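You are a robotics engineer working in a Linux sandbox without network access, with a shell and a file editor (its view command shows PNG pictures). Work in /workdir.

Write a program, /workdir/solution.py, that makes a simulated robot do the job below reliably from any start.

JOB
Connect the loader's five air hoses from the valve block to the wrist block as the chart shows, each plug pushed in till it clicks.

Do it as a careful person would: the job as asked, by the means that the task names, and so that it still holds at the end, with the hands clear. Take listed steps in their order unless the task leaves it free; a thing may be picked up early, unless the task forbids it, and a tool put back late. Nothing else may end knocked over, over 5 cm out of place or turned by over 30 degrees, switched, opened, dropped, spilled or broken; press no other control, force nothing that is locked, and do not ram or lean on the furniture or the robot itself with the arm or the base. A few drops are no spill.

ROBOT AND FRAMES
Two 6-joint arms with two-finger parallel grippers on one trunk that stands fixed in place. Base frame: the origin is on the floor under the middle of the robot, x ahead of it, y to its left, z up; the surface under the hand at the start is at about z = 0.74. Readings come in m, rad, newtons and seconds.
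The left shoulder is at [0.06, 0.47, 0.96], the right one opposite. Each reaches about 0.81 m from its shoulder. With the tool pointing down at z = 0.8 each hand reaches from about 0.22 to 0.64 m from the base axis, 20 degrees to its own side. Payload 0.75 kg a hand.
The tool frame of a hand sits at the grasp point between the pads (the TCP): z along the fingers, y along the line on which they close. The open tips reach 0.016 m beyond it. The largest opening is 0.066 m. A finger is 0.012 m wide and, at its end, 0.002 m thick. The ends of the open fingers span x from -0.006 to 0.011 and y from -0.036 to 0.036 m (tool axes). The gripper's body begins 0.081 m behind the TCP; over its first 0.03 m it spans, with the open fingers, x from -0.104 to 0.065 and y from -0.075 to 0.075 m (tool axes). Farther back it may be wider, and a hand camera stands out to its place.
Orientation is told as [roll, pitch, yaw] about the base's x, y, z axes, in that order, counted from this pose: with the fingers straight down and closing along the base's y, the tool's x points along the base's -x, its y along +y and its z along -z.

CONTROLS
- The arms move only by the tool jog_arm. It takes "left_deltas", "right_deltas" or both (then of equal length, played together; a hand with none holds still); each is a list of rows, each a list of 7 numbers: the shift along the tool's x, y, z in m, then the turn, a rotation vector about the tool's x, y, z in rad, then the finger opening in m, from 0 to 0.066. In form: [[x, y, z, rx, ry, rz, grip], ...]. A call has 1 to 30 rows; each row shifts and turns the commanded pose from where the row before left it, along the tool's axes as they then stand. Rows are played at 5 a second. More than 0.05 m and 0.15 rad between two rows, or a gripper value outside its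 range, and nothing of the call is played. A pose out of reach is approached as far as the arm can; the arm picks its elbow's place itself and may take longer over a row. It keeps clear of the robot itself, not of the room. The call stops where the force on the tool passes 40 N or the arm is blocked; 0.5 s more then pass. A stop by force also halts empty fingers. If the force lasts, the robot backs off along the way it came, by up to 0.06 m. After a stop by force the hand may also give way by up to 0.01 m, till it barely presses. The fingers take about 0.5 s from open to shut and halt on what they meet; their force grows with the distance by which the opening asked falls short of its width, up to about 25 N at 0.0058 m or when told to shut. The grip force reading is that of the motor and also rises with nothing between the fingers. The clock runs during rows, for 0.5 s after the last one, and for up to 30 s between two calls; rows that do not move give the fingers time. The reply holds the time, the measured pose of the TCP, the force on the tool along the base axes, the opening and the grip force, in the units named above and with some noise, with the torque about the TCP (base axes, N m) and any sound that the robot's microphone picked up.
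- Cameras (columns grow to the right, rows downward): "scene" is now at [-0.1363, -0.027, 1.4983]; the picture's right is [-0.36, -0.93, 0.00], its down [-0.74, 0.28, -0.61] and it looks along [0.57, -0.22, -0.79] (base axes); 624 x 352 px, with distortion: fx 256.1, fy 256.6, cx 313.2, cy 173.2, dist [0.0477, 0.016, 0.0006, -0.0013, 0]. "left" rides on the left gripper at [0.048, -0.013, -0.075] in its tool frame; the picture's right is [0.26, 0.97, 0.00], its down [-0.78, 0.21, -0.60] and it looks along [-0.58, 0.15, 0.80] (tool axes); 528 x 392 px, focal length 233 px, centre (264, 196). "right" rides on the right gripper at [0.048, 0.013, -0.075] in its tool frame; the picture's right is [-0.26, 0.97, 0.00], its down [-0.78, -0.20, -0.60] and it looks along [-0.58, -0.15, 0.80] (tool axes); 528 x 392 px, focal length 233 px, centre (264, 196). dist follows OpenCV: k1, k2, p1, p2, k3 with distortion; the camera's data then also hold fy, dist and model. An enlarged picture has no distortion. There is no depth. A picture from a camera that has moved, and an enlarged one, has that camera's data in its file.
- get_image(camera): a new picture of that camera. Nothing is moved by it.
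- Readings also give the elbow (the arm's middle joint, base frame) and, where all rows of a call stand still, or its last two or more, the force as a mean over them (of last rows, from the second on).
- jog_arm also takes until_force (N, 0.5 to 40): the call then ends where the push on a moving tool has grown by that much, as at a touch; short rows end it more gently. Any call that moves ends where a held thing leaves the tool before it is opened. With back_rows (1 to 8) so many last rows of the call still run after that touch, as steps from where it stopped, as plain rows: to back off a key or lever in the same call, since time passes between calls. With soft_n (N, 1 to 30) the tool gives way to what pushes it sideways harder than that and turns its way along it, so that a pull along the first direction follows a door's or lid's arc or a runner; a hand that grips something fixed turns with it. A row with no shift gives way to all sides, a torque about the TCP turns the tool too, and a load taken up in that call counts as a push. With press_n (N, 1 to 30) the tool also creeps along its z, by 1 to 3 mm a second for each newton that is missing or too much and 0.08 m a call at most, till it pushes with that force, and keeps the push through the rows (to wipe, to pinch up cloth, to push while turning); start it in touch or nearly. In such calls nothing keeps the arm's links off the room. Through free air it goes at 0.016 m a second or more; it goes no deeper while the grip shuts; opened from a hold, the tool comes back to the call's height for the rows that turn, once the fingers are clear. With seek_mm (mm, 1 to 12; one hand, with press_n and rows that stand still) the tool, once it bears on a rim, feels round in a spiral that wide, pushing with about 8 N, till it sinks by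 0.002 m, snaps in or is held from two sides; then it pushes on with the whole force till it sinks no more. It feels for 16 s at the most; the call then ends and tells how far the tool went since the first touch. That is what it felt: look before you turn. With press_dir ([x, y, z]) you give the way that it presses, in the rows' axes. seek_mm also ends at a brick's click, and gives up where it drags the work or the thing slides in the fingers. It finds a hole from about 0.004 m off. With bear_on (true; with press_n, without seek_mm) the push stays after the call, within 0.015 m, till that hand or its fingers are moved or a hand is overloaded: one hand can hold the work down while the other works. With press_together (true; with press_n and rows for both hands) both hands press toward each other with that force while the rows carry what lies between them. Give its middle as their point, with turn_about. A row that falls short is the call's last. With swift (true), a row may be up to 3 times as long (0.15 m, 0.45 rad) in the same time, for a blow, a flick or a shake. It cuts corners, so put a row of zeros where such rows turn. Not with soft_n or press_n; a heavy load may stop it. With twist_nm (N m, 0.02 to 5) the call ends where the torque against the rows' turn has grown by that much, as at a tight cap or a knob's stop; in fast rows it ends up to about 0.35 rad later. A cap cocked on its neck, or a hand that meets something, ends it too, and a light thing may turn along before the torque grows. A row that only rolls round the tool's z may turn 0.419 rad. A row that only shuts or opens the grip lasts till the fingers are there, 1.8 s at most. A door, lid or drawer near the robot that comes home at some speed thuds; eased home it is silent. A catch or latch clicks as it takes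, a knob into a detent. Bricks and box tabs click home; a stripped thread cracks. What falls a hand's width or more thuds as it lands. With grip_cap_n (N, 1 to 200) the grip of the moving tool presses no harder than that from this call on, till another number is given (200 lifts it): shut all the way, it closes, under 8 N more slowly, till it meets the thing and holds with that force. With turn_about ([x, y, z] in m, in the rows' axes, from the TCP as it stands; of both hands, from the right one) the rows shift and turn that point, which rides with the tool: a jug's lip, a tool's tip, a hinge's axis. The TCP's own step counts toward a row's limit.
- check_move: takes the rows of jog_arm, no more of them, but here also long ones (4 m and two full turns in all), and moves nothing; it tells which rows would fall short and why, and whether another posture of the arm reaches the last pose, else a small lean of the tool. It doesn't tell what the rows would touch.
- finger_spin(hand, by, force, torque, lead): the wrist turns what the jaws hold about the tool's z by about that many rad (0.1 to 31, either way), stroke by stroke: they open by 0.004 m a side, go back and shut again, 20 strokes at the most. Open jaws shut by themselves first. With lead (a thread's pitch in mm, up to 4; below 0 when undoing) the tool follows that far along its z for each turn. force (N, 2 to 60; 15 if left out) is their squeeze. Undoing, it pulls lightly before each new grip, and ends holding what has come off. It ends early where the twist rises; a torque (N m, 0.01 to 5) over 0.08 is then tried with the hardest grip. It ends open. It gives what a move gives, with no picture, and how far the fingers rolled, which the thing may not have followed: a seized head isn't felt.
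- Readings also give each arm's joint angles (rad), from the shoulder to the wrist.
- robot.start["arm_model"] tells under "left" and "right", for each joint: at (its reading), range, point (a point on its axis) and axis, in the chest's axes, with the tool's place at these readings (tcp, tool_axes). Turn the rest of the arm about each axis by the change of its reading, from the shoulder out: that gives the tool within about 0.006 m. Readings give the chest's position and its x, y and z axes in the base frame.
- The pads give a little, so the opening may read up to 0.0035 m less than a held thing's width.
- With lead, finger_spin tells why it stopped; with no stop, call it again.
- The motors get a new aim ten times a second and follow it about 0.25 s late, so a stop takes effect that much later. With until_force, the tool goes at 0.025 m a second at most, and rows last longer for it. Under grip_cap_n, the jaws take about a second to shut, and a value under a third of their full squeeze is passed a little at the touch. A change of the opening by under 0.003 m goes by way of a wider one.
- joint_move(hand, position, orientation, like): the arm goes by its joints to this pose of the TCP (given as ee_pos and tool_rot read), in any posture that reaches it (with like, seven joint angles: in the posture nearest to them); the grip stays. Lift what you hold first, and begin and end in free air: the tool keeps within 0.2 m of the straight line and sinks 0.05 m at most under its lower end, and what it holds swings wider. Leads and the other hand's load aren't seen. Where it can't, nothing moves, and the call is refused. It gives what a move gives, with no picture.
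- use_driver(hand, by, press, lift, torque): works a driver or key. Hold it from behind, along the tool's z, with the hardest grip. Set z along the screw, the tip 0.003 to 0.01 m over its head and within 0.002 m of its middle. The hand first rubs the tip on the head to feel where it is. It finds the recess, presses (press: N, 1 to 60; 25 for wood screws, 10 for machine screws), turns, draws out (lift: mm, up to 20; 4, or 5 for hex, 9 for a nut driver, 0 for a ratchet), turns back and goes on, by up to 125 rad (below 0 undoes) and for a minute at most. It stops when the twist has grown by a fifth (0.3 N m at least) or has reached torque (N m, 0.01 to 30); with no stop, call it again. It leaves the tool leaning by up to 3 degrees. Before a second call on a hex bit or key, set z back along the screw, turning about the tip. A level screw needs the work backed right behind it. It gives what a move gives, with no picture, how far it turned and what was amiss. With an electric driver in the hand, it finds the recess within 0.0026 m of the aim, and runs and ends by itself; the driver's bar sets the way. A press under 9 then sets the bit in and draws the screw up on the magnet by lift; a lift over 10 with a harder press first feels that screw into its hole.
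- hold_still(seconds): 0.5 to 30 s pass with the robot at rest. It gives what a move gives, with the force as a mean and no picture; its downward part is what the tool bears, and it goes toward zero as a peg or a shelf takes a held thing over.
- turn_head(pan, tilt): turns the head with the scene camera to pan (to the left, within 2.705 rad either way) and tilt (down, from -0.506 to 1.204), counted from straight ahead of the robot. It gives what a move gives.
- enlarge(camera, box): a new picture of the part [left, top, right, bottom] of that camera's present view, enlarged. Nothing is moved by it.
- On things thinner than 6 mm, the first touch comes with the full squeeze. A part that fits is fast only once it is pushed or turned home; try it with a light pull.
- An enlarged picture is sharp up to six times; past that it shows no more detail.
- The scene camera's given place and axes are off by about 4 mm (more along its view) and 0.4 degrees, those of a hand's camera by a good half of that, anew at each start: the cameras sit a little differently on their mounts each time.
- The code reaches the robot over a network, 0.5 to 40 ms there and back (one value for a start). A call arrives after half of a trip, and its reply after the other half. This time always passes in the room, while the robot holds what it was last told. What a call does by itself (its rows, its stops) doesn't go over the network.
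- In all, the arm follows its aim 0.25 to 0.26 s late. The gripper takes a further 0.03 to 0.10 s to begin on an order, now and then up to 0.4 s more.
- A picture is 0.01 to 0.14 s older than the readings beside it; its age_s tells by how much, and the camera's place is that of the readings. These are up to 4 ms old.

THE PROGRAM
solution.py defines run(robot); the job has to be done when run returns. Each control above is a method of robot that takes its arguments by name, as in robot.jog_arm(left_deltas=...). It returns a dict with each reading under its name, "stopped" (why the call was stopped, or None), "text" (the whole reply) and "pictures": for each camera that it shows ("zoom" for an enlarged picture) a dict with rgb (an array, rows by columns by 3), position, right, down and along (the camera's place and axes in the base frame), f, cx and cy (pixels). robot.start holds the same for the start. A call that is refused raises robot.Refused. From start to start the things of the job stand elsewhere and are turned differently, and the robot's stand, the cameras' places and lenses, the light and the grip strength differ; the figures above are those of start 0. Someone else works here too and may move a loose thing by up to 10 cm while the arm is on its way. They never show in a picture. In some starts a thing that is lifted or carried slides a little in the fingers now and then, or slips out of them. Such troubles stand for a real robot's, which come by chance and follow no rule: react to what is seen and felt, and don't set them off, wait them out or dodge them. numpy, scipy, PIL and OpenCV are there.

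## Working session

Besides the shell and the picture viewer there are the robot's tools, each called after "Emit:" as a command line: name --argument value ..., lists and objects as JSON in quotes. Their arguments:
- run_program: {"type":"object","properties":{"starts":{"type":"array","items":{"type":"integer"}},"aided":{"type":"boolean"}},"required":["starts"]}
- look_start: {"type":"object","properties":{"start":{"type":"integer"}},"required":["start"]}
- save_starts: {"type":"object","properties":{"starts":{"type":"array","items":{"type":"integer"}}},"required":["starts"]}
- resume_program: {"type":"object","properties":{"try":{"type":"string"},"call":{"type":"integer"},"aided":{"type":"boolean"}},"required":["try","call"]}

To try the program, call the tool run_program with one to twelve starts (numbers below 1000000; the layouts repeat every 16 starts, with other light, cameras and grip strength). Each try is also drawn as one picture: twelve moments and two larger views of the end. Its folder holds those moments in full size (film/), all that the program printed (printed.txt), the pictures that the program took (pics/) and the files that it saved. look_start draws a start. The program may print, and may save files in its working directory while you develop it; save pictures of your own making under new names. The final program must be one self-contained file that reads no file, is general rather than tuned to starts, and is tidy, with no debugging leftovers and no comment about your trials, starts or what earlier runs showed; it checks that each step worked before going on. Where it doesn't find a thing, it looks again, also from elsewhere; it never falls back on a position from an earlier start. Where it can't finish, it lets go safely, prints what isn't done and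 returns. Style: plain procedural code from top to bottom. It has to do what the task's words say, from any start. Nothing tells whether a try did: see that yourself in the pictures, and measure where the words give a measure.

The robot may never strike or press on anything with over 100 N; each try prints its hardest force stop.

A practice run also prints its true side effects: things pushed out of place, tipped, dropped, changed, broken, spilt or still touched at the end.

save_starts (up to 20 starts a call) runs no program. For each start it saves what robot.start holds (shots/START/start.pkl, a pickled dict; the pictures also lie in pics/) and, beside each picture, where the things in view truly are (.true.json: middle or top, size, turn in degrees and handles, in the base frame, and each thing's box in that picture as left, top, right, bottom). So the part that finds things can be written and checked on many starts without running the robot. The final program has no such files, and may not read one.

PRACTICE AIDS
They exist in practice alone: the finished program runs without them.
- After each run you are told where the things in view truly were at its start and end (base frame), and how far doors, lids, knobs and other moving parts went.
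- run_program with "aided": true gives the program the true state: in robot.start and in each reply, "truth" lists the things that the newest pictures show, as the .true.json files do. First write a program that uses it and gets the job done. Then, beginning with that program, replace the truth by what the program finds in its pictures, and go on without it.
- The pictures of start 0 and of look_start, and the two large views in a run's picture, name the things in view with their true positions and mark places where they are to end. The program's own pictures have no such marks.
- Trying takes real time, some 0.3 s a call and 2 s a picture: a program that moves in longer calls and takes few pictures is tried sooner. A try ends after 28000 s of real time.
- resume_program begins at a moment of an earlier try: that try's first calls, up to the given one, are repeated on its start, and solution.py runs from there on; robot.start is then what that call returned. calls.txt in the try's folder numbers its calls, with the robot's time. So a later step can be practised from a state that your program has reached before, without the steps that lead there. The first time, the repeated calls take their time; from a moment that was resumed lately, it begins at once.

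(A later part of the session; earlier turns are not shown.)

```bash
cd /workdir && cat src/p4_job.py src/devhead.py tmp/L.py tmp/t7.py
```

```text
# ---------------------------------------------------------------- planning

def gripper_points(opening):
    """Points on the outside of the fingers, of the rail and of the camera, in the tool's frame."""
    points = [(x * (0.006 + 0.28 * up), y * (opening / 2 + 0.002 + 0.4 * up), FINGER_TIP - up)
              for up in np.arange(0, 0.08, 0.008) for x in (-1, 0, 1) for y in (-1, 1)]
    points += [(x, y, -0.079) for x in (-0.025, 0.025) for y in np.linspace(-0.08, 0.08, 9)]
    return np.array(points + [(x, y, -0.078) for x in (-0.104, 0.07) for y in (-0.035, 0, 0.035)])


def clearance(cell, position, frame):
    """How far the gripper stays from the blocks and from the plugs that are seated in them."""
    points, gaps = position + gripper_points(0.026) @ frame.T, []
    for side, block in enumerate(cell['blocks']):
        x, y, z = ((points - block['centre']) @ block['frame']).T
        for front, half_width, top in ((0, 0.114, BLOCK_TOP), (-0.005, 0.136, TABLE_Z + 0.007 - PORT_Z)):
            gaps.append(np.max([front - x, np.abs(y) - half_width, z - top], 0).min())
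        for port in [cell['chart'][colour][side] for colour, end in cell['seated'] if end == side]:
            gaps.append(np.linalg.norm([np.minimum(x + 0.036, 0), y - (2 - port) * PORT_PITCH, z], axis=0).min() - 0.009)
    return min(gaps)


def grasp_pose(hand, plug, pitch, roll):
    """The tool's pose with its fingertips on the table, either side of a lying plug."""
    axis = unit(plug['frame'][:, 0] * [1, 1, 0])
    frame = tool_frame(axis, pitch, roll)
    tips = plug['centre'] - 0.0015 * axis - (hand['middle'] or 0) * frame[:, 1] - 0.003 * frame_along(axis, roll)[:, 2]
    return tips - FINGER_TIP * frame[:, 2], frame


def plan_insertion(hand, cell, end, pitch):
    """The least awkward roll of the hand at an end's port, as (cost, roll)."""
    block = cell['blocks'][end[1]]
    ahead, mouth, options = block['frame'][:, 0], port_place(block, cell['chart'][end[0]][end[1]]), []
    for roll in np.radians(range(-40, 41, 8)):
        frame = tool_frame(ahead, pitch, roll)
        position = mouth - HEX_HALF * ahead - 0.0135 * frame[:, 2]
        options.append((4 * roll ** 2 + max(strain(hand, position + lead * ahead, frame) for lead in (-0.045, 0.015)), roll))
    return min(options)


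def plan_grasps(hand, cell, plug):
    """The ways in which a hand can take a plug, best first, as (cost, pitch, roll)."""
    options = []
    for pitch in PITCHES:
        for roll in np.radians(range(-32, 33, 8)):
            position, frame = grasp_pose(hand, plug, pitch, roll)
            room = clearance(cell, position, frame)
            if room > 0.002:
                cost = 8 * roll ** 2 + 2 * abs(pitch - PITCHES[0]) + 3 * ramp(room, 0.012, 0.002)
                options.append((cost + strain(hand, position, frame), pitch, roll))
    return sorted(option for option in options if option[0] < np.inf)


def approach(position, frame):
    """The poses on the way down to a grasp."""
    hover = position - HOVER * frame[:, 2]
    return [(np.r_[hover[:2], 0.89], frame), (hover, frame), (position, frame)]


def plan_job(hands, cell, plug, end):
    """The hand, pitch and rolls with which a plug is best taken to its port; None if no hand can do both."""
    options = []
    for hand in hands:
        grasps = plan_grasps(hand, cell, plug)
        insertions = {pitch: plan_insertion(hand, cell, end, pitch) for pitch in {grasp[1] for grasp in grasps}}
        options += [(cost + insertions[pitch][0] + 0.5 * (hand is not hands[end[1]]), hand['name'], pitch, roll)
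                    for cost, pitch, roll in grasps]
    for cost, name, pitch, roll in sorted(options)[:14]:
        hand = hands[HANDS.index(name)]
        if cost < np.inf and in_reach(hand, approach(*grasp_pose(hand, plug, pitch, roll))):
            note('plan', end, name, 'pitch', np.degrees(pitch), 'roll', np.degrees(roll), 'cost', cost)
            return hand, pitch, roll
    return None


def assign_ends(cell, plugs):
    """Pairs of a lying plug and the end (colour, block) that it is to be: the one more to the left goes to the valves."""
    pairs = []
    for plug in plugs:
        sides = [side for side in (0, 1) if (plug['colour'], side) not in cell['seated']]
        twins = [other for other in plugs if other['colour'] == plug['colour'] and other is not plug]
        leftward = plug['centre'][1] - twins[0]['centre'][1] if twins else plug['frame'][1, 0]
        if sides:
            pairs.append((plug, (plug['colour'], sides[0] if leftward > 0 else sides[-1])))
    return pairs


# ---------------------------------------------------------------- taking a plug

def look_closely(hand, cell, plug):
    """The plug as the hand's camera now finds it near where it was; None if it isn't there."""
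    view = hand_view(hand, plug['centre'], 0.55)
    mat = mat_colour(view)
    maps = table_maps([view], hand['mat'] if mat is None else mat, plug['centre'], (0.16, 0.16))
    near = [found for found in find_plugs(maps, plug['colour']) if np.linalg.norm(found['centre'] - plug['centre']) < 0.05]
    if not near:
        note('not seen closely')
        return None
    found = near[0]
    score, centre, frame = fit_plug(view, [(found['centre'], found['frame'][:, 0])])
    note('close', score, (centre - plug['centre']) * 1e3, (centre - found['centre']) * 1e3, 'crowding', found['crowding'])
    return {**found, 'centre': centre, 'frame': frame} if score > 0.48 else found


def measure_hold(hand, view):
    """Find how the plug sits in the fingers; False if it doesn't show there."""
    position, frame = tool_pose(hand)
    centre, axis = position + frame @ hand['held'][0], frame @ hand['held'][1]
    score, centre_now, plug = fit_plug(view, [(centre, axis)])
    if score < 0.52:
        slid = [(centre + along * axis, rotation(tip * frame[:, 1]) @ axis)
                for along in (-0.008, 0, 0.008) for tip in (-0.2, 0, 0.2)]
        score, centre_now, plug = fit_plug(view, slid)
    note('hold', score, frame.T @ (centre_now - position) * 1e3, frame.T @ plug[:, 0], reading(hand, 'opening'))
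    if score > 0.45:
        hand['held'] = frame.T @ (centre_now - position), frame.T @ plug[:, 0]
    return score > 0.45


def held_view(hand):
    position, frame = tool_pose(hand)
    return hand_view(hand, position + frame @ (hand['held'][0] + 0.008 * hand['held'][1]), 0.38)


def touch_down(hand, position, frame):
    """Go along the fingers through a pose till they stop on something; gives how far past the pose that is."""
    down = frame[:, 2]
    for depth in (-0.016, -0.009):
        glide(hand, position + depth * down, frame, down)
    depth = (tool_pose(hand)[0] - position) @ down
    for _ in range(8):
        going, before = glide(hand, position + (depth + 0.003) * down, frame, down), depth
        depth = (tool_pose(hand)[0] - position) @ down
        note('  touch', frame.T @ (tool_pose(hand)[0] - position) * 1e3, reading(hand, 'force'))
        if not going or depth - before < 0.001:
            break
    return depth


def pick_up(hand, cell, plug, pitch, roll):
    """Take a plug from the table and lift it; False, with the hand empty and raised, if that didn't work."""
    hand['grip'] = 0.036
    for pose in approach(*grasp_pose(hand, plug, pitch, roll))[:2]:
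        move(hand, *pose, 0.04)
    for height in (0.025, None):
        seen = look_closely(hand, cell, plug)
        if seen is None or np.linalg.norm((seen['centre'] - plug['centre'])[:2]) > 0.03:
            return False
        plug = seen
        position, frame = grasp_pose(hand, plug, pitch, roll)
        if height:
            move(hand, position - height * frame[:, 2], frame, 0.01)
    hand['grip'] = 0.027 if hand['middle'] is None else 0.023
    touch_down(hand, position, frame)
    set_grip(hand, 0)
    position, turned = tool_pose(hand)
    hand['held'] = turned.T @ (plug['centre'] - position), turned.T @ unit(plug['frame'][:, 0] * [1, 1, 0])
    note('gripped', reading(hand, 'opening'), reading(hand, 'grip_force'), hand['held'][0] * 1e3)
    if holds_plug(hand):
        shift(hand, -0.03 * frame[:, 2], step=0.008)
        if holds_plug(hand) and measure_hold(hand, held_view(hand)):
            hand['middle'] = hand['held'][0][1]
            return True
        touch_down(hand, position, frame)
    let_go(hand)
    return False


def let_go(hand):
    set_grip(hand, 0.026)
    shift(hand, -0.05 * tool_pose(hand)[1][:, 2], step=0.012)


# ---------------------------------------------------------------- plugging it in

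def nose_pose(hand, tip, axis, roll):
    """The tool's pose that puts the held plug's nose at a point, along an axis."""
    centre, held_axis = hand['held']
    frame = frame_along(axis, roll) @ (TOOL_DOWN @ frame_along(held_axis * [-1, 1, -1])).T
    return tip - frame @ (centre + NOSE_TIP * held_axis), frame


def nose_offset(hand, block, mouth):
    """The held plug's nose from a port's mouth, in the block's frame."""
    position, frame = tool_pose(hand)
    return block['frame'].T @ (position + frame @ (hand['held'][0] + NOSE_TIP * hand['held'][1]) - mouth)


def sight(hand, block, mouth):
    """Measure the plug and the port's ring in one picture, and take their offset up into the hand's error."""
    view = held_view(hand)
    if not holds_plug(hand) or not measure_hold(hand, view):
        return False
    ring = fit_ring(view, block, mouth)
    if ring is not None:
        hand['error'][:3] += mouth - ring
    note('sight', None if ring is None else (mouth - ring) * 1e3, 'nose', nose_offset(hand, block, mouth) * 1e3)
    return True


def yielding(hand, force):
    """How far the command must lie beyond the tool (travel, turn) for the soft joints to put this force on the plug."""
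    jacobian = arm_pose(hand, reading(hand, 'joint angles')[JOINTS])[2]
    wrench = np.r_[force, np.cross(tool_pose(hand)[1] @ hand['held'][0], force)]
    return np.split(jacobian @ (jacobian.T @ wrench / JOINT_STIFFNESS), 2)


def push_home(hand, block, mouth, roll):
    """Push the entered plug along its axis, harder step by step, till it clicks; then ease off."""
    ahead, force, clicked = block['frame'][:, 0], 0, False
    depth = nose_offset(hand, block, mouth)[0] - 0.0015
    while force < 20 and not clicked:
        now, turned = tool_pose(hand)
        gone = nose_offset(hand, block, mouth)[0] - depth
        depth += gone
        position, frame = nose_pose(hand, mouth + depth * ahead, ahead, roll)
        travel, turn = yielding(hand, 2 * ahead)
        going = shift(hand, travel + gone * ahead + 0.5 * (position - now),
                      turn + 0.3 * rotation_vector(frame @ turned.T), 0.004, rest=1)
        force += 2
        clicked = any(sound in str(hand['reply'].get('heard')) for sound in ('snap', 'click'))
        note('  push', force, nose_offset(hand, block, mouth) * 1e3, reading(hand, 'force'), reading(hand, 'opening'), hand['reply'].get('heard'))
        if not going:
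            return clicked
    shift(hand, *yielding(hand, -force * ahead), 0.005)
    note('  eased', nose_offset(hand, block, mouth) * 1e3, reading(hand, 'force'))
    return clicked


def plug_in(hand, cell, end):
    """Carry the held plug to an end's port and push it in till it clicks; False if it didn't."""
    block = cell['blocks'][end[1]]
    ahead, left, _ = block['frame'].T
    mouth = port_place(block, cell['chart'][end[0]][end[1]])
    roll = plan_insertion(hand, cell, end, np.arcsin(hand['held'][1][2]))[1]
    note('insert', end, 'roll', np.degrees(roll))
    above, frame = nose_pose(hand, mouth - 0.035 * ahead + 0.07 * UP, ahead, roll)
    start = tool_pose(hand)[0]
    shift(hand, np.r_[0.2 * (above - start)[:2], above[2] - start[2]], step=0.02)
    if holds_plug(hand):
        move(hand, above, frame, 0.025)
    if not holds_plug(hand):
        return False
    update_error(hand, cell['blocks'])
    for up, aside in ((0, 0), (0, 0), (0.0015, 0), (-0.0015, 0), (0, 0.0015), (0, -0.0015)):
        move(hand, *nose_pose(hand, mouth - 0.036 * ahead, ahead, roll), 0.015)
        for depth in (-0.03, -0.023, -0.017, -0.012, -0.008, -0.005, -0.002, 0.001, 0.004, 0.006):
            glide(hand, *nose_pose(hand, mouth + depth * ahead + up * UP + aside * left, ahead, roll), ahead)
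            note('  glide', depth, nose_offset(hand, block, mouth) * 1e3, reading(hand, 'force'), hand['reply'].get('heard'))
            if depth in (-0.03, -0.012) and not sight(hand, block, mouth):
                return False
        if nose_offset(hand, block, mouth)[0] > 0.003 and push_home(hand, block, mouth, roll):
            return True
        shift(hand, -0.025 * ahead, step=0.004)
    return False


def lay_down(hand, cell):
    """Set the held plug back on the table in front of the blocks and let go."""
    block = cell['blocks'][0]
    if holds_plug(hand):
        position, frame = tool_pose(hand)
        room = (block['centre'] - position) @ block['frame'][:, 0]
        shift(hand, -max(0, 0.11 - room) * block['frame'][:, 0], step=0.02)
        position = tool_pose(hand)[0]
        position[2] = LYING_Z - (frame @ hand['held'][0])[2]
        move(hand, position - 0.025 * frame[:, 2], frame, 0.02)
        touch_down(hand, position, frame)
    let_go(hand)


def unseated_ends(robot, cell):
    """The ends that the head's camera doesn't find fully home in their ports."""
    ends = set()
    for side, block in enumerate(cell['blocks']):
        ahead, left, _ = block['frame'].T
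        view = zoom(robot, 'scene', cell['scene'], block['centre'] - 0.01 * ahead, 0.2)
        for colour in COLOURS:
            mouth = port_place(block, cell['chart'][colour][side])
            strip = colour_maps(rectify(view, mouth + 0.006 * left, -left, -ahead, 25, 80, 0.0005), cell['mat'])
            score, centre, frame = fit_plug(view, [(mouth - HEX_HALF * ahead, ahead)])
            note('seated', colour, side, strip[colour][4:40].mean(), strip[colour][:, [1, 2, 22, 23]].mean(1).sum() / 2, score, (centre - mouth) * 1e3)
            if strip[colour][4:40].mean() < 0.5:
                ends.add((colour, side))
    return ends


# ---------------------------------------------------------------- the job

def next_job(robot, hands, cell, failures):
    """The plug to deal with next, with its end and plan: free ones first, and those nearest to the blocks."""
    colours = [colour for colour in COLOURS if not {(colour, 0), (colour, 1)} <= cell['seated']]

    def rank(pair):
        plug, (colour, side) = pair
        return (3 * plug['crowding'] - 10 * plug['centre'][0] - ((colour, 1 - side) in cell['seated'])
                + 1.5 * failures.count((colour, side)))

    for hand, aside in [(None, 0)] + [(hand, aside) for aside in (0.03, 0.13) for hand in hands]:
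        if hand is None:
            plugs = plugs_from_head(robot, cell, colours)
        elif any((colour, HANDS.index(hand['name'])) not in cell['seated'] for colour in colours):
            plugs = plugs_from_hand(hand, cell, colours, aside)
            park(hand)
        else:
            continue
        for plug, end in sorted(assign_ends(cell, plugs), key=rank):
            note('plug', end, plug['centre'], np.degrees(np.arctan2(plug['frame'][1, 0], plug['frame'][0, 0])), plug['score'], 'crowding', plug['crowding'])
        for plug, end in sorted(assign_ends(cell, plugs), key=rank):
            plan = plan_job(hands, cell, plug, end)
            if plan:
                return plug, end, plan
    return None


def connect_hoses(robot, hands, cell):
    failures = []
    while len(failures) < 16:
        note_state(hands, cell, failures)
        if len(cell['seated']) == len(ENDS):
            cell['seated'] -= unseated_ends(robot, cell)
            if len(cell['seated']) == len(ENDS):
                return
        job = next_job(robot, hands, cell, failures)
        if job is None:
            return
        plug, end, (hand, pitch, roll) = job
        if not pick_up(hand, cell, plug, pitch, roll):
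            failures.append(end)
        elif plug_in(hand, cell, end):
            cell['seated'].add(end)
            let_go(hand)
        else:
            failures.append(end)
            lay_down(hand, cell)
        note('== after', end, 'seated' if end in cell['seated'] else 'FAILED', hand['reply']['time'])
        park(hand)


def run(robot):
    hands = [new_hand(robot, name) for name in HANDS]
    for hand in hands:
        park(hand)
    cell = survey(robot)
    if cell is None:
        print('No hose is connected: the blocks or the chart were not found.')
        return
    for hand, block in zip(hands, cell['blocks']):
        calibrate(hand, block, cell['blocks'])
        park(hand)
    connect_hoses(robot, hands, cell)
    for colour, side in sorted(ENDS - cell['seated']):
        print(f'Not done: the {colour} hose is not plugged into the {BLOCK_NAMES[side]} block.')


# ---- dev only
import pickle as _pickle, time as _time, traceback as _tb
np.set_printoptions(precision=3, suppress=True, linewidth=200)
_LOG = []; _STATES = []; _NPIC = [0]
def note(*a):
    with open('notes.txt', 'a') as f:
        print(f'[{len(_LOG)}]', *[round(float(x), 4) if isinstance(x, (float, np.floating)) else x for x in a], file=f)
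def note_state(hands, cell, failures):
    _STATES.append(len(_LOG))
    _pickle.dump(([{k: v for k, v in h.items() if k != 'robot'} for h in hands], {k: v for k, v in cell.items() if k != 'table'}, failures, hands[0]['robot'].start), open(f'state_{len(_LOG)}.pkl', 'wb'))
class _Spy:
    def __init__(s, robot): s._r = robot; s.start = robot.start; s.Refused = robot.Refused
    def __getattr__(s, name):
        def call(**k):
            r = getattr(s._r, name)(**k)
            _LOG.append((name, k, {a: b for a, b in r.items() if a != 'pictures'}))
            if r.get('pictures'):
                v = list(r['pictures'].values())[0]; cv2.imwrite(f'v{len(_LOG):04d}.png', v['rgb'][..., ::-1]); _LOG[-1][2]['view'] = {a: b for a, b in v.items() if a != 'rgb'}
            if r.get('heard'): note('HEARD', r['heard'])
            return r
        return call
_run = run
def run(robot):
    t = _time.time(); spy = _Spy(robot)
    try:
        if RESUME:
            hands, cell, failures, spy.start = _pickle.load(open(RESUME, 'rb'))
            for h in hands: h['robot'] = spy
            connect_hoses(spy, hands, cell)
        else: _run(spy)
    except Exception: note(_tb.format_exc()); raise
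    finally:
        _pickle.dump(_LOG, open('log.pkl', 'wb')); L = open('notes.txt').read()
        print('calls', len(_LOG), 'real', round(_time.time() - t), 'seated', L.count(' seated ') - L.count('] seated '), 'failed', L.count('FAILED'), 'stops', L.count('STOP'))
import sys,pickle,glob,time,numpy as np,cv2,types
sys.path.insert(0,'/workdir/tmp'); from mont import mont
np.set_printoptions(precision=3,suppress=True,linewidth=200)
N=[]
def note(*a): N.append(a)
def note_state(*a): pass
exec(''.join(open(f'/workdir/src/{p}.py').read() for p in ('p1_vision','p2_plugs','p3_motion','p4_job')))
def load(run): return pickle.load(open(f'/workdir/runs/{run}/log.pkl','rb'))
def view(run,log,n): return {**log[n-1][2]['view'],'rgb':cv2.imread(f'/workdir/runs/{run}/v{n:04d}.png')[...,::-1].copy()}
def tables(run,log):
    I=[i+1 for i,(n,k,r) in enumerate(log) if n=='enlarge' and k['camera']=='scene' and 0.29<(k['box'][2]-k['box'][0])/2/256<0.36 and r['view']['along'][2]<-0.72]
    return [i for i in I if i+1 in I and i>10]
def top(run,log,i,x=(0.17,0.57),y=(-0.52,0.36),res=0.0012):
    o=np.array([x[1],y[1],LYING_Z])
    im=np.max([rectify(view(run,log,j),o,np.array([0,-1.,0]),np.array([-1.,0,0]),int((y[1]-y[0])/res),int((x[1]-x[0])/res),res) for j in (i,i+1)],0)[...,::-1].astype(np.uint8).copy()
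    cv2.putText(im,f'{run} {i}',(3,14),0,0.45,(255,0,255),1); return im
if __name__=='__main__':
    run=sys.argv[1]; log=load(run)
    if len(sys.argv)==2: mont([top(run,log,i,res=0.0014) for i in tables(run,log)],'/workdir/tmp/a.png',3)
    else: mont([f'/workdir/runs/{run}/v{int(n):04d}.png' for n in sys.argv[2:]],'/workdir/tmp/a.png',3)
from L import *
def hose_curve(ends):
    (a,da),(b,db)=ends
    t=np.linspace(0,1,40)[:,None]
    for handle in np.arange(0.04,0.3,0.01):
        curve=(1-t)**3*a+3*(1-t)**2*t*(a+handle*da)+3*(1-t)*t**2*(b+handle*db)+t**3*b
        if np.linalg.norm(np.diff(curve,axis=0),axis=1).sum()>HOSE_LENGTH: break
    return curve
run='019_start0'; log=load(run); T=tables(run,log); ims=[]
chart={'blue': (0, 1), 'red': (1, 0), 'yellow': (2, 3), 'green': (3, 4), 'white': (4, 2)}
B=[dict(centre=np.array([0.515,0.08,0.785]),frame=np.eye(3)),dict(centre=np.array([0.514,-0.202,0.785]),frame=np.eye(3))]
cell=dict(blocks=B,chart=chart,seated=set())
seq=[('red',0),('red',1),('yellow',0),('yellow',1),('green',1),('white',1),('white',0),('blue',1),('blue',0)]
for k,(i,j) in enumerate(zip(T,T[1:])):
    V=[view(run,log,i),view(run,log,i+1)]; M=table_maps(V,mat_colour(V[0]),np.array([0.345,-0.08]),(0.38,0.9))
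    P=dict((e,p) for p,e in assign_ends(cell,plugs_in(M,cell,COLOURS)))
    print(k,{e:round(1000*float(min(p['gaps'].values()))) for e,p in P.items()})
    cell['seated'].add(seq[k]); c=seq[k][0]; im=top(run,log,j,res=0.0014)
    px=lambda p:(int((0.36-p[1])/0.0014),int((0.57-p[0])/0.0014))
    try:
        ends=[(port_place(B[s],chart[c][s])-[0.034,0,0],np.array([-1.,0,-0.3])) if (c,s) in cell['seated'] else (P[c,s]['centre']-0.021*P[c,s]['frame'][:,0],-0.5*P[c,s]['frame'][:,0]) for s in (0,1)]
        cam=V[0]['position']
        for p in hose_curve(ends): p[2]=max(p[2],0.743); cv2.circle(im,px(cam+(p-cam)*(LYING_Z-cam[2])/(p[2]-cam[2])),1,(255,0,255),-1)
    except KeyError: pass
    V=[view(run,log,j),view(run,log,j+1)]; M=table_maps(V,mat_colour(V[0]),np.array([0.345,-0.08]),(0.38,0.9))
    for p,h,g in zip(*find_hose(M,'green')): cv2.circle(im,px(p),1,(255,255,0) if g>0.011 else (0,0,0),-1)
    ims.append(im)
mont(ims,'/workdir/tmp/a.png',3)
```

```bash
cd /workdir && grep -v -E "glide|touch|push|ring|locate|check|chart" runs/019_start0/notes.txt | cut -c1-170 | head -170; python3 tmp/L.py 019_start0; ls runs/019_start0 | grep state
```

```text
[6] block [0.515 0.08  0.785] -0.1862 [0.909 0.915 0.915 0.917 0.913] 0.0442
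[7] block [ 0.514 -0.202  0.785] -0.1951 [0.945 0.946 0.946 0.942 0.942] 0.0442
[10] error left [ 4.259 -0.907  0.003] [ 3.533 -1.083 -1.104]
[14] error right [-1.121  3.677  3.549] [ 0.069 -1.37   1.476]
[17] plug ('red', 0) [0.477 0.203 0.748] 76.0 0.9902 crowding 0.2522
[17] plug ('yellow', 0) [0.402 0.153 0.748] 88.0 0.9995 crowding 0.029
[17] plug ('green', 0) [0.369 0.057 0.748] 72.0 0.9967 crowding 0.0
[17] plug ('yellow', 1) [ 0.442 -0.3    0.748] -96.0 0.996 crowding 0.3101
[17] plug ('green', 1) [ 0.312 -0.399  0.748] -84.0 0.992 crowding 0.0
[17] plug ('white', 0) [0.305 0.123 0.748] 76.0 0.9996 crowding 0.0
[17] plug ('red', 1) [ 0.358 -0.243  0.748] -104.0 0.9999 crowding 0.1953
[17] plug ('blue', 1) [ 0.278 -0.232  0.748] -80.0 0.9918 crowding 0.5593
[17] plug ('white', 1) [ 0.321 -0.325  0.748] -72.0 0.9922 crowding 0.9609
[18] plan ('red', 0) left pitch 26.0 roll -16.0 cost 0.675
[21] close 0.6547 [-2.079  0.918 -8.251] [ 1.921  3.918 -8.251] crowding 0.0
[23] close 0.6495 [-1.052 -1.39   2.021] [ 1.948  2.61  -6.23 ] crowding 0.1842
[27] gripped 0.0143 24.9 [-3.414 -0.166 20.135]
[29] hold 0.6383 [-5.127  3.957 18.544] [-0.912  0.029  0.409] 0.0143
[29] insert ('red', 0) roll 0.0
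[32] error left [ 3.21  -0.106 -1.41 ] [ 3.373 -1.134 -1.516]
[35] hold 0.6353 [-4.558  3.677 17.628] [-0.914  0.033  0.405] 0.0143
[35] sight [-0.446 -1.381  0.569] nose [-33.732   1.495   0.759]
[39] hold 0.6069 [-4.746  3.78  17.529] [-0.916  0.033  0.4  ] 0.0143
[39] sight [-0.11   0.036  0.007] nose [-12.422  -1.288   1.008]
[48] HEARD snap
[49]   eased [12.072  0.623 -0.32 ] [-7.   5.9  3.4]
[51] == after ('red', 0) seated 59.7
[55] plug ('red', 1) [ 0.364 -0.241  0.748] -80.0 1.0 crowding 0.0054
[55] plug ('yellow', 0) [0.402 0.153 0.748] 88.0 0.9976 crowding 0.0273
[55] plug ('yellow', 1) [ 0.442 -0.301  0.748] -96.0 0.9965 crowding 0.2965
[55] plug ('green', 1) [ 0.311 -0.399  0.748] -84.0 0.9945 crowding 0.0
[55] plug ('white', 0) [0.304 0.123 0.748] 76.0 0.9997 crowding 0.0
[55] plug ('green', 0) [0.367 0.057 0.748] 68.0 0.6908 crowding 0.5816
[55] plug ('blue', 1) [ 0.278 -0.232  0.748] -80.0 0.9928 crowding 0.5374
[55] plug ('white', 1) [ 0.321 -0.325  0.748] -72.0 0.992 crowding 0.9609
[56] plan ('red', 1) right pitch 26.0 roll 0.0 cost 0.0
[59] close 0.5594 [ 0.145  3.27  -1.771] [-0.855  1.27  -1.771] crowding 0.0
[61] close 0.5836 [0.293 0.839 1.494] [-0.707  3.839 -0.277] crowding 0.1656
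[67] gripped 0.0165 24.7 [-2.877 -1.819 18.192]
[69] hold 0.6061 [-4.049 -1.564 18.262] [-0.915  0.017  0.404] 0.0162
[69] insert ('red', 1) roll 0.0
[72] error right [-0.236  3.823  3.74 ] [ 0.049 -1.419  1.113]
[75] hold 0.5754 [-5.283 -1.429 18.333] [-0.922  0.012  0.387] 0.0162
[75] sight [-0.552  1.33  -0.863] nose [-32.597   0.053  -0.07 ]
[79] hold 0.6161 [-4.623 -1.324 17.816] [-0.921  0.013  0.389] 0.0162
[79] sight [ 0.508 -0.651  0.482] nose [-11.988  -0.279  -0.308]
[92] HEARD snap
[93]   eased [13.539 -0.111 -0.482] [-10.2  -8.2   3. ]
[95] == after ('red', 1) seated 109.5
[99] plug ('yellow', 0) [0.402 0.153 0.748] 88.0 0.9953 crowding 0.0273
[99] plug ('yellow', 1) [ 0.442 -0.301  0.748] -96.0 0.9974 crowding 0.3058
[99] plug ('green', 1) [ 0.311 -0.399  0.748] -84.0 0.9918 crowding 0.0
[99] plug ('white', 0) [0.305 0.123 0.748] 76.0 0.9994 crowding 0.0
[99] plug ('blue', 1) [ 0.278 -0.232  0.748] -80.0 0.99 crowding 0.5518
[99] plug ('green', 0) [0.368 0.057 0.748] 72.0 0.9965 crowding 0.8574
[99] plug ('white', 1) [ 0.321 -0.325  0.748] -72.0 0.9919 crowding 0.9609
[100] plan ('yellow', 0) left pitch 26.0 roll 0.0 cost 0.0
[103] close 0.5791 [-4.959 -1.383 -7.865] [-0.959  4.617 -7.865] crowding 0.0106
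[105] close 0.6506 [-0.615 -1.285  1.74 ] [-0.615  2.715 -6.125] crowding 0.051
[112] gripped 0.0161 25.0 [-3.007  6.202 14.424]
[114] hold 0.5926 [-3.906  3.929 14.682] [-0.915 -0.016  0.403] 0.0161
[114] insert ('yellow', 0) roll 0.0
[117] error left [ 3.848  0.249 -0.883] [ 3.249 -1.132 -1.501]
[120] hold 0.5969 [-4.103  4.054 15.215] [-0.922 -0.009  0.388] 0.0162
[120] sight [-0.376 -1.734  0.389] nose [-32.336   0.761   0.714]
[124] hold 0.5982 [-4.011  3.597 14.791] [-0.922 -0.012  0.388] 0.0162
[124] sight [-0.276  0.349 -0.157] nose [-13.086   0.015  -0.803]
[136] HEARD snap
[137]   eased [13.954  0.045 -1.017] [-4.6  3.3  3.8]
[139] == after ('yellow', 0) seated 158.6
[143] plug ('yellow', 1) [ 0.43  -0.255  0.748] -52.0 0.9919 crowding 0.0002
[143] plug ('green', 1) [ 0.311 -0.399  0.748] -84.0 0.9921 crowding 0.0
[143] plug ('white', 0) [0.305 0.123 0.748] 76.0 0.9996 crowding 0.0
[143] plug ('blue', 1) [ 0.278 -0.232  0.748] -80.0 0.9921 crowding 0.5502
[143] plug ('green', 0) [0.369 0.057 0.748] 72.0 0.9926 crowding 0.8763
[143] plug ('white', 1) [ 0.321 -0.325  0.748] -72.0 0.9921 crowding 0.9609
[144] plan ('yellow', 1) right pitch 26.0 roll 0.0 cost 0.1289
[147] close 0.5285 [ 0.204  2.878 -1.891] [-0.796  0.878 -1.891] crowding 0.0
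[149] close 0.5672 [-0.727  1.028  2.278] [-1.727  2.028  0.388] crowding 0.0684
[155] gripped 0.0162 25.2 [-2.303 -3.853 16.331]
[157] hold 0.5599 [-2.9   -1.454 18.741] [-0.914  0.019  0.406] 0.0162
[157] insert ('yellow', 1) roll -8.0
[160] error right [1.948 3.259 2.797] [ 0.042 -0.843  1.592]
[163] hold 0.6504 [-3.837 -1.319 18.415] [-0.919  0.01   0.395] 0.0162
[163] sight [-2.666  1.437  0.147] nose [-34.179  -0.167   2.57 ]
[167] hold 0.6403 [-4.148 -1.351 18.363] [-0.92   0.011  0.393] 0.0162
[167] sight [ 0.28  -0.318  0.036] nose [-12.18    0.167   0.045]
[178] HEARD snap
[179]   eased [13.84   0.095 -1.243] [-5.5 -3.2  2.8]
[181] == after ('yellow', 1) seated 203.8
[185] plug ('green', 1) [ 0.311 -0.399  0.748] -84.0 0.9921 crowding 0.0
[185] plug ('white', 0) [0.305 0.123 0.748] 72.0 0.9996 crowding 0.0
[185] plug ('blue', 1) [ 0.278 -0.232  0.748] -80.0 0.9919 crowding 0.5507
[185] plug ('green', 0) [0.369 0.057 0.748] 72.0 0.9959 crowding 0.8707
[185] plug ('white', 1) [ 0.321 -0.325  0.748] -72.0 0.9922 crowding 0.9609
[186] plan ('green', 1) right pitch 26.0 roll 0.0 cost 0.2417
[189] close 0.5496 [ 1.993  5.289 -2.025] [-1.007  2.289 -2.025] crowding 0.0
[191] close 0.5178 [0.094 1.559 1.918] [-0.906  3.559 -0.107] crowding 0.0586
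[197] gripped 0.0165 24.4 [-2.995 -1.891 17.809]
[199] hold 0.5779 [-4.891 -1.516 18.71 ] [-0.913  0.019  0.407] 0.0162
[199] insert ('green', 1) roll -8.0
[202] error right [1.359 2.64  2.909] [ 0.019 -0.903  1.578]
[205] hold 0.5675 [-4.973 -1.147 18.465] [-0.914  0.005  0.406] 0.0162
[205] sight [-1.683  1.934 -0.261] nose [-32.289   2.733   1.106]
[209] hold 0.6553 [-5.536 -0.963 18.38 ] [-0.918  0.011  0.396] 0.0162
[209] sight [-0.487 -0.254  0.186] nose [-13.22   -1.05    0.119]
[221] HEARD snap
[222]   eased [13.172  0.342 -0.233] [-7.  -2.7  2.4]
[224] == after ('green', 1) seated 251.6
[228] plug ('white', 1) [ 0.332 -0.332  0.748] -92.0 0.9992 crowding 0.0
[228] plug ('white', 0) [0.3   0.128 0.748] 96.0 1.0 crowding 0.0
[228] plug ('blue', 1) [ 0.279 -0.232  0.748] -76.0 0.9934 crowding 0.0
[228] plug ('green', 0) [0.368 0.054 0.748] 72.0 0.9954 crowding 0.8603
[229] plan ('white', 1) right pitch 26.0 roll 0.0 cost 0.079
[232] close 0.5816 [ 0.206  6.692 -0.912] [ 0.206  3.692 -0.912] crowding 0.0
[234] close 0.5489 [-0.009  0.035  0.777] [ 0.991  5.035 -0.135] crowding 0.0312
[240] gripped 0.0162 25.0 [-1.892 -1.259 17.161]
[242] hold 0.5433 [-3.411 -1.645 18.083] [-0.915  0.002  0.403] 0.0162
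[242] insert ('white', 1) roll -8.0
[245] error right [0.415 3.465 3.108] [ 0.104 -1.12   1.353]
[248] hold 0.663 [-3.874 -1.471 18.193] [-0.921 -0.006  0.389] 0.0165
[248] sight [-0.537  1.468 -0.767] nose [-30.325   2.478   1.182]
[252] hold 0.623 [-3.437 -1.443 17.613] [-0.918 -0.007  0.395] 0.0165
[252] sight [-0.283 -0.137  0.652] nose [-13.652  -0.213   0.422]
[263] HEARD snap
[264]   eased [12.447 -0.301 -0.405] [-4.3 -1.5  3.1]
[266] == after ('white', 1) seated 298.3
[270] plug ('white', 0) [0.3   0.132 0.748] 100.0 0.9999 crowding 0.0
[270] plug ('blue', 1) [ 0.279 -0.232  0.748] -76.0 0.9935 crowding 0.0
[270] plug ('green', 0) [0.367 0.056 0.748] 60.0 0.9366 crowding 0.9976
[271] plan ('white', 0) left pitch 26.0 roll 0.0 cost 0.3941
[274] close 0.6149 [-6.374 -3.595 -7.182] [-1.374  2.405 -7.182] crowding 0.0
[276] close 0.5772 [-0.145 -0.259  0.98 ] [-2.145  1.741 -6.202] crowding 0.1111
[283] gripped 0.0164 24.6 [-2.51   6.282 14.891]
[285] hold 0.5522 [-2.066  3.782 12.624] [-0.914 -0.002  0.406] 0.0164
[285] insert ('white', 0) roll -16.0
[288] error left [ 1.995 -1.327 -2.128] [ 3.425 -1.162 -1.417]
[291] hold 0.6021 [-2.186  3.383 13.542] [-0.925 -0.01   0.38 ] 0.0162
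[291] sight [-0.313 -1.248 -0.457] nose [-31.732  -0.002  -1.874]
[295] hold 0.607 [-1.432  3.512 12.934] [-0.924 -0.008  0.383] 0.0162
[295] sight [-0.4    0.117  0.07 ] nose [-13.777   0.208  -0.229]
[306] HEARD snap
[307]   eased [12.758 -0.443 -1.245] [-10.5  10.4   1.4]
[309] == after ('white', 0) seated 348.3
[313] plug ('blue', 1) [ 0.279 -0.232  0.748] -76.0 0.9935 crowding 0.0
[314] plan ('blue', 1) right pitch 26.0 roll 0.0 cost 0.0447
[317] close 0.5783 [ 1.742  2.838 -2.647] [-0.258  0.838 -2.647] crowding 0.0
[319] close 0.5675 [-0.272  2.514  2.72 ] [-0.272  5.514  0.073] crowding 0.0
[325] gripped 0.0163 25.0 [-2.328 -3.422 17.207]
[327] hold 0.5712 [-3.346 -0.985 17.456] [-0.911  0.045  0.409] 0.0163
[327] insert ('blue', 1) roll 0.0
[330] error right [-0.141  3.496  3.366] [ 0.01  -1.482  1.29 ]
[333] hold 0.6437 [-3.85  -0.762 17.633] [-0.919  0.039  0.392] 0.0163
[333] sight [-0.919  1.08  -0.232] nose [-32.775   3.758   2.776]
[337] hold 0.635 [-4.451 -0.773 17.52 ] [-0.92   0.038  0.39 ] 0.0163
[337] sight [-0.06  -0.478  0.313] nose [-12.252  -0.011  -0.349]
[351] HEARD snap
[352]   eased [12.882  0.454  0.326] [-5.2 -2.7  0.6]
[354] == after ('blue', 1) seated 398.9
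[361] plug ('blue', 0) [0.207 0.153 0.748] 112.0 0.9924 crowding 0.0
[362] plan ('blue', 0) left pitch 26.0 roll 8.0 cost 0.2344
[365] close 0.609 [-7.125 -2.434 -6.504] [-3.125  1.566 -6.504] crowding 0.0002
[367] close 0.6262 [ 0.558 -0.932  1.117] [-2.442  2.068 -5.387] crowding 0.0083
[371] STOP left None ["left hand out of reach, approached as far as the arm can: row 1 (row 1: the arm would meet the robot's body; short by 0.003 m and 0.0 rad)"]
[372] gripped 0.0151 24.7 [-2.031  2.648 21.101]
[374] hold 0.6008 [-2.625  4.165 23.389] [-0.914  0.016  0.406] 0.0142
[374] insert ('blue', 0) roll 8.0
[377] error left [3.412 0.144 0.032] [ 3.477 -1.106 -1.348]
[380] hold 0.6398 [-2.499  3.96  23.667] [-0.909  0.019  0.416] 0.0142
[380] sight [ 0.155 -1.474  0.203] nose [-32.22    0.413   0.98 ]
state_141.pkl
state_15.pkl
state_183.pkl
state_226.pkl
state_268.pkl
state_311.pkl
state_356.pkl
state_401.pkl
state_53.pkl
state_97.pkl
```

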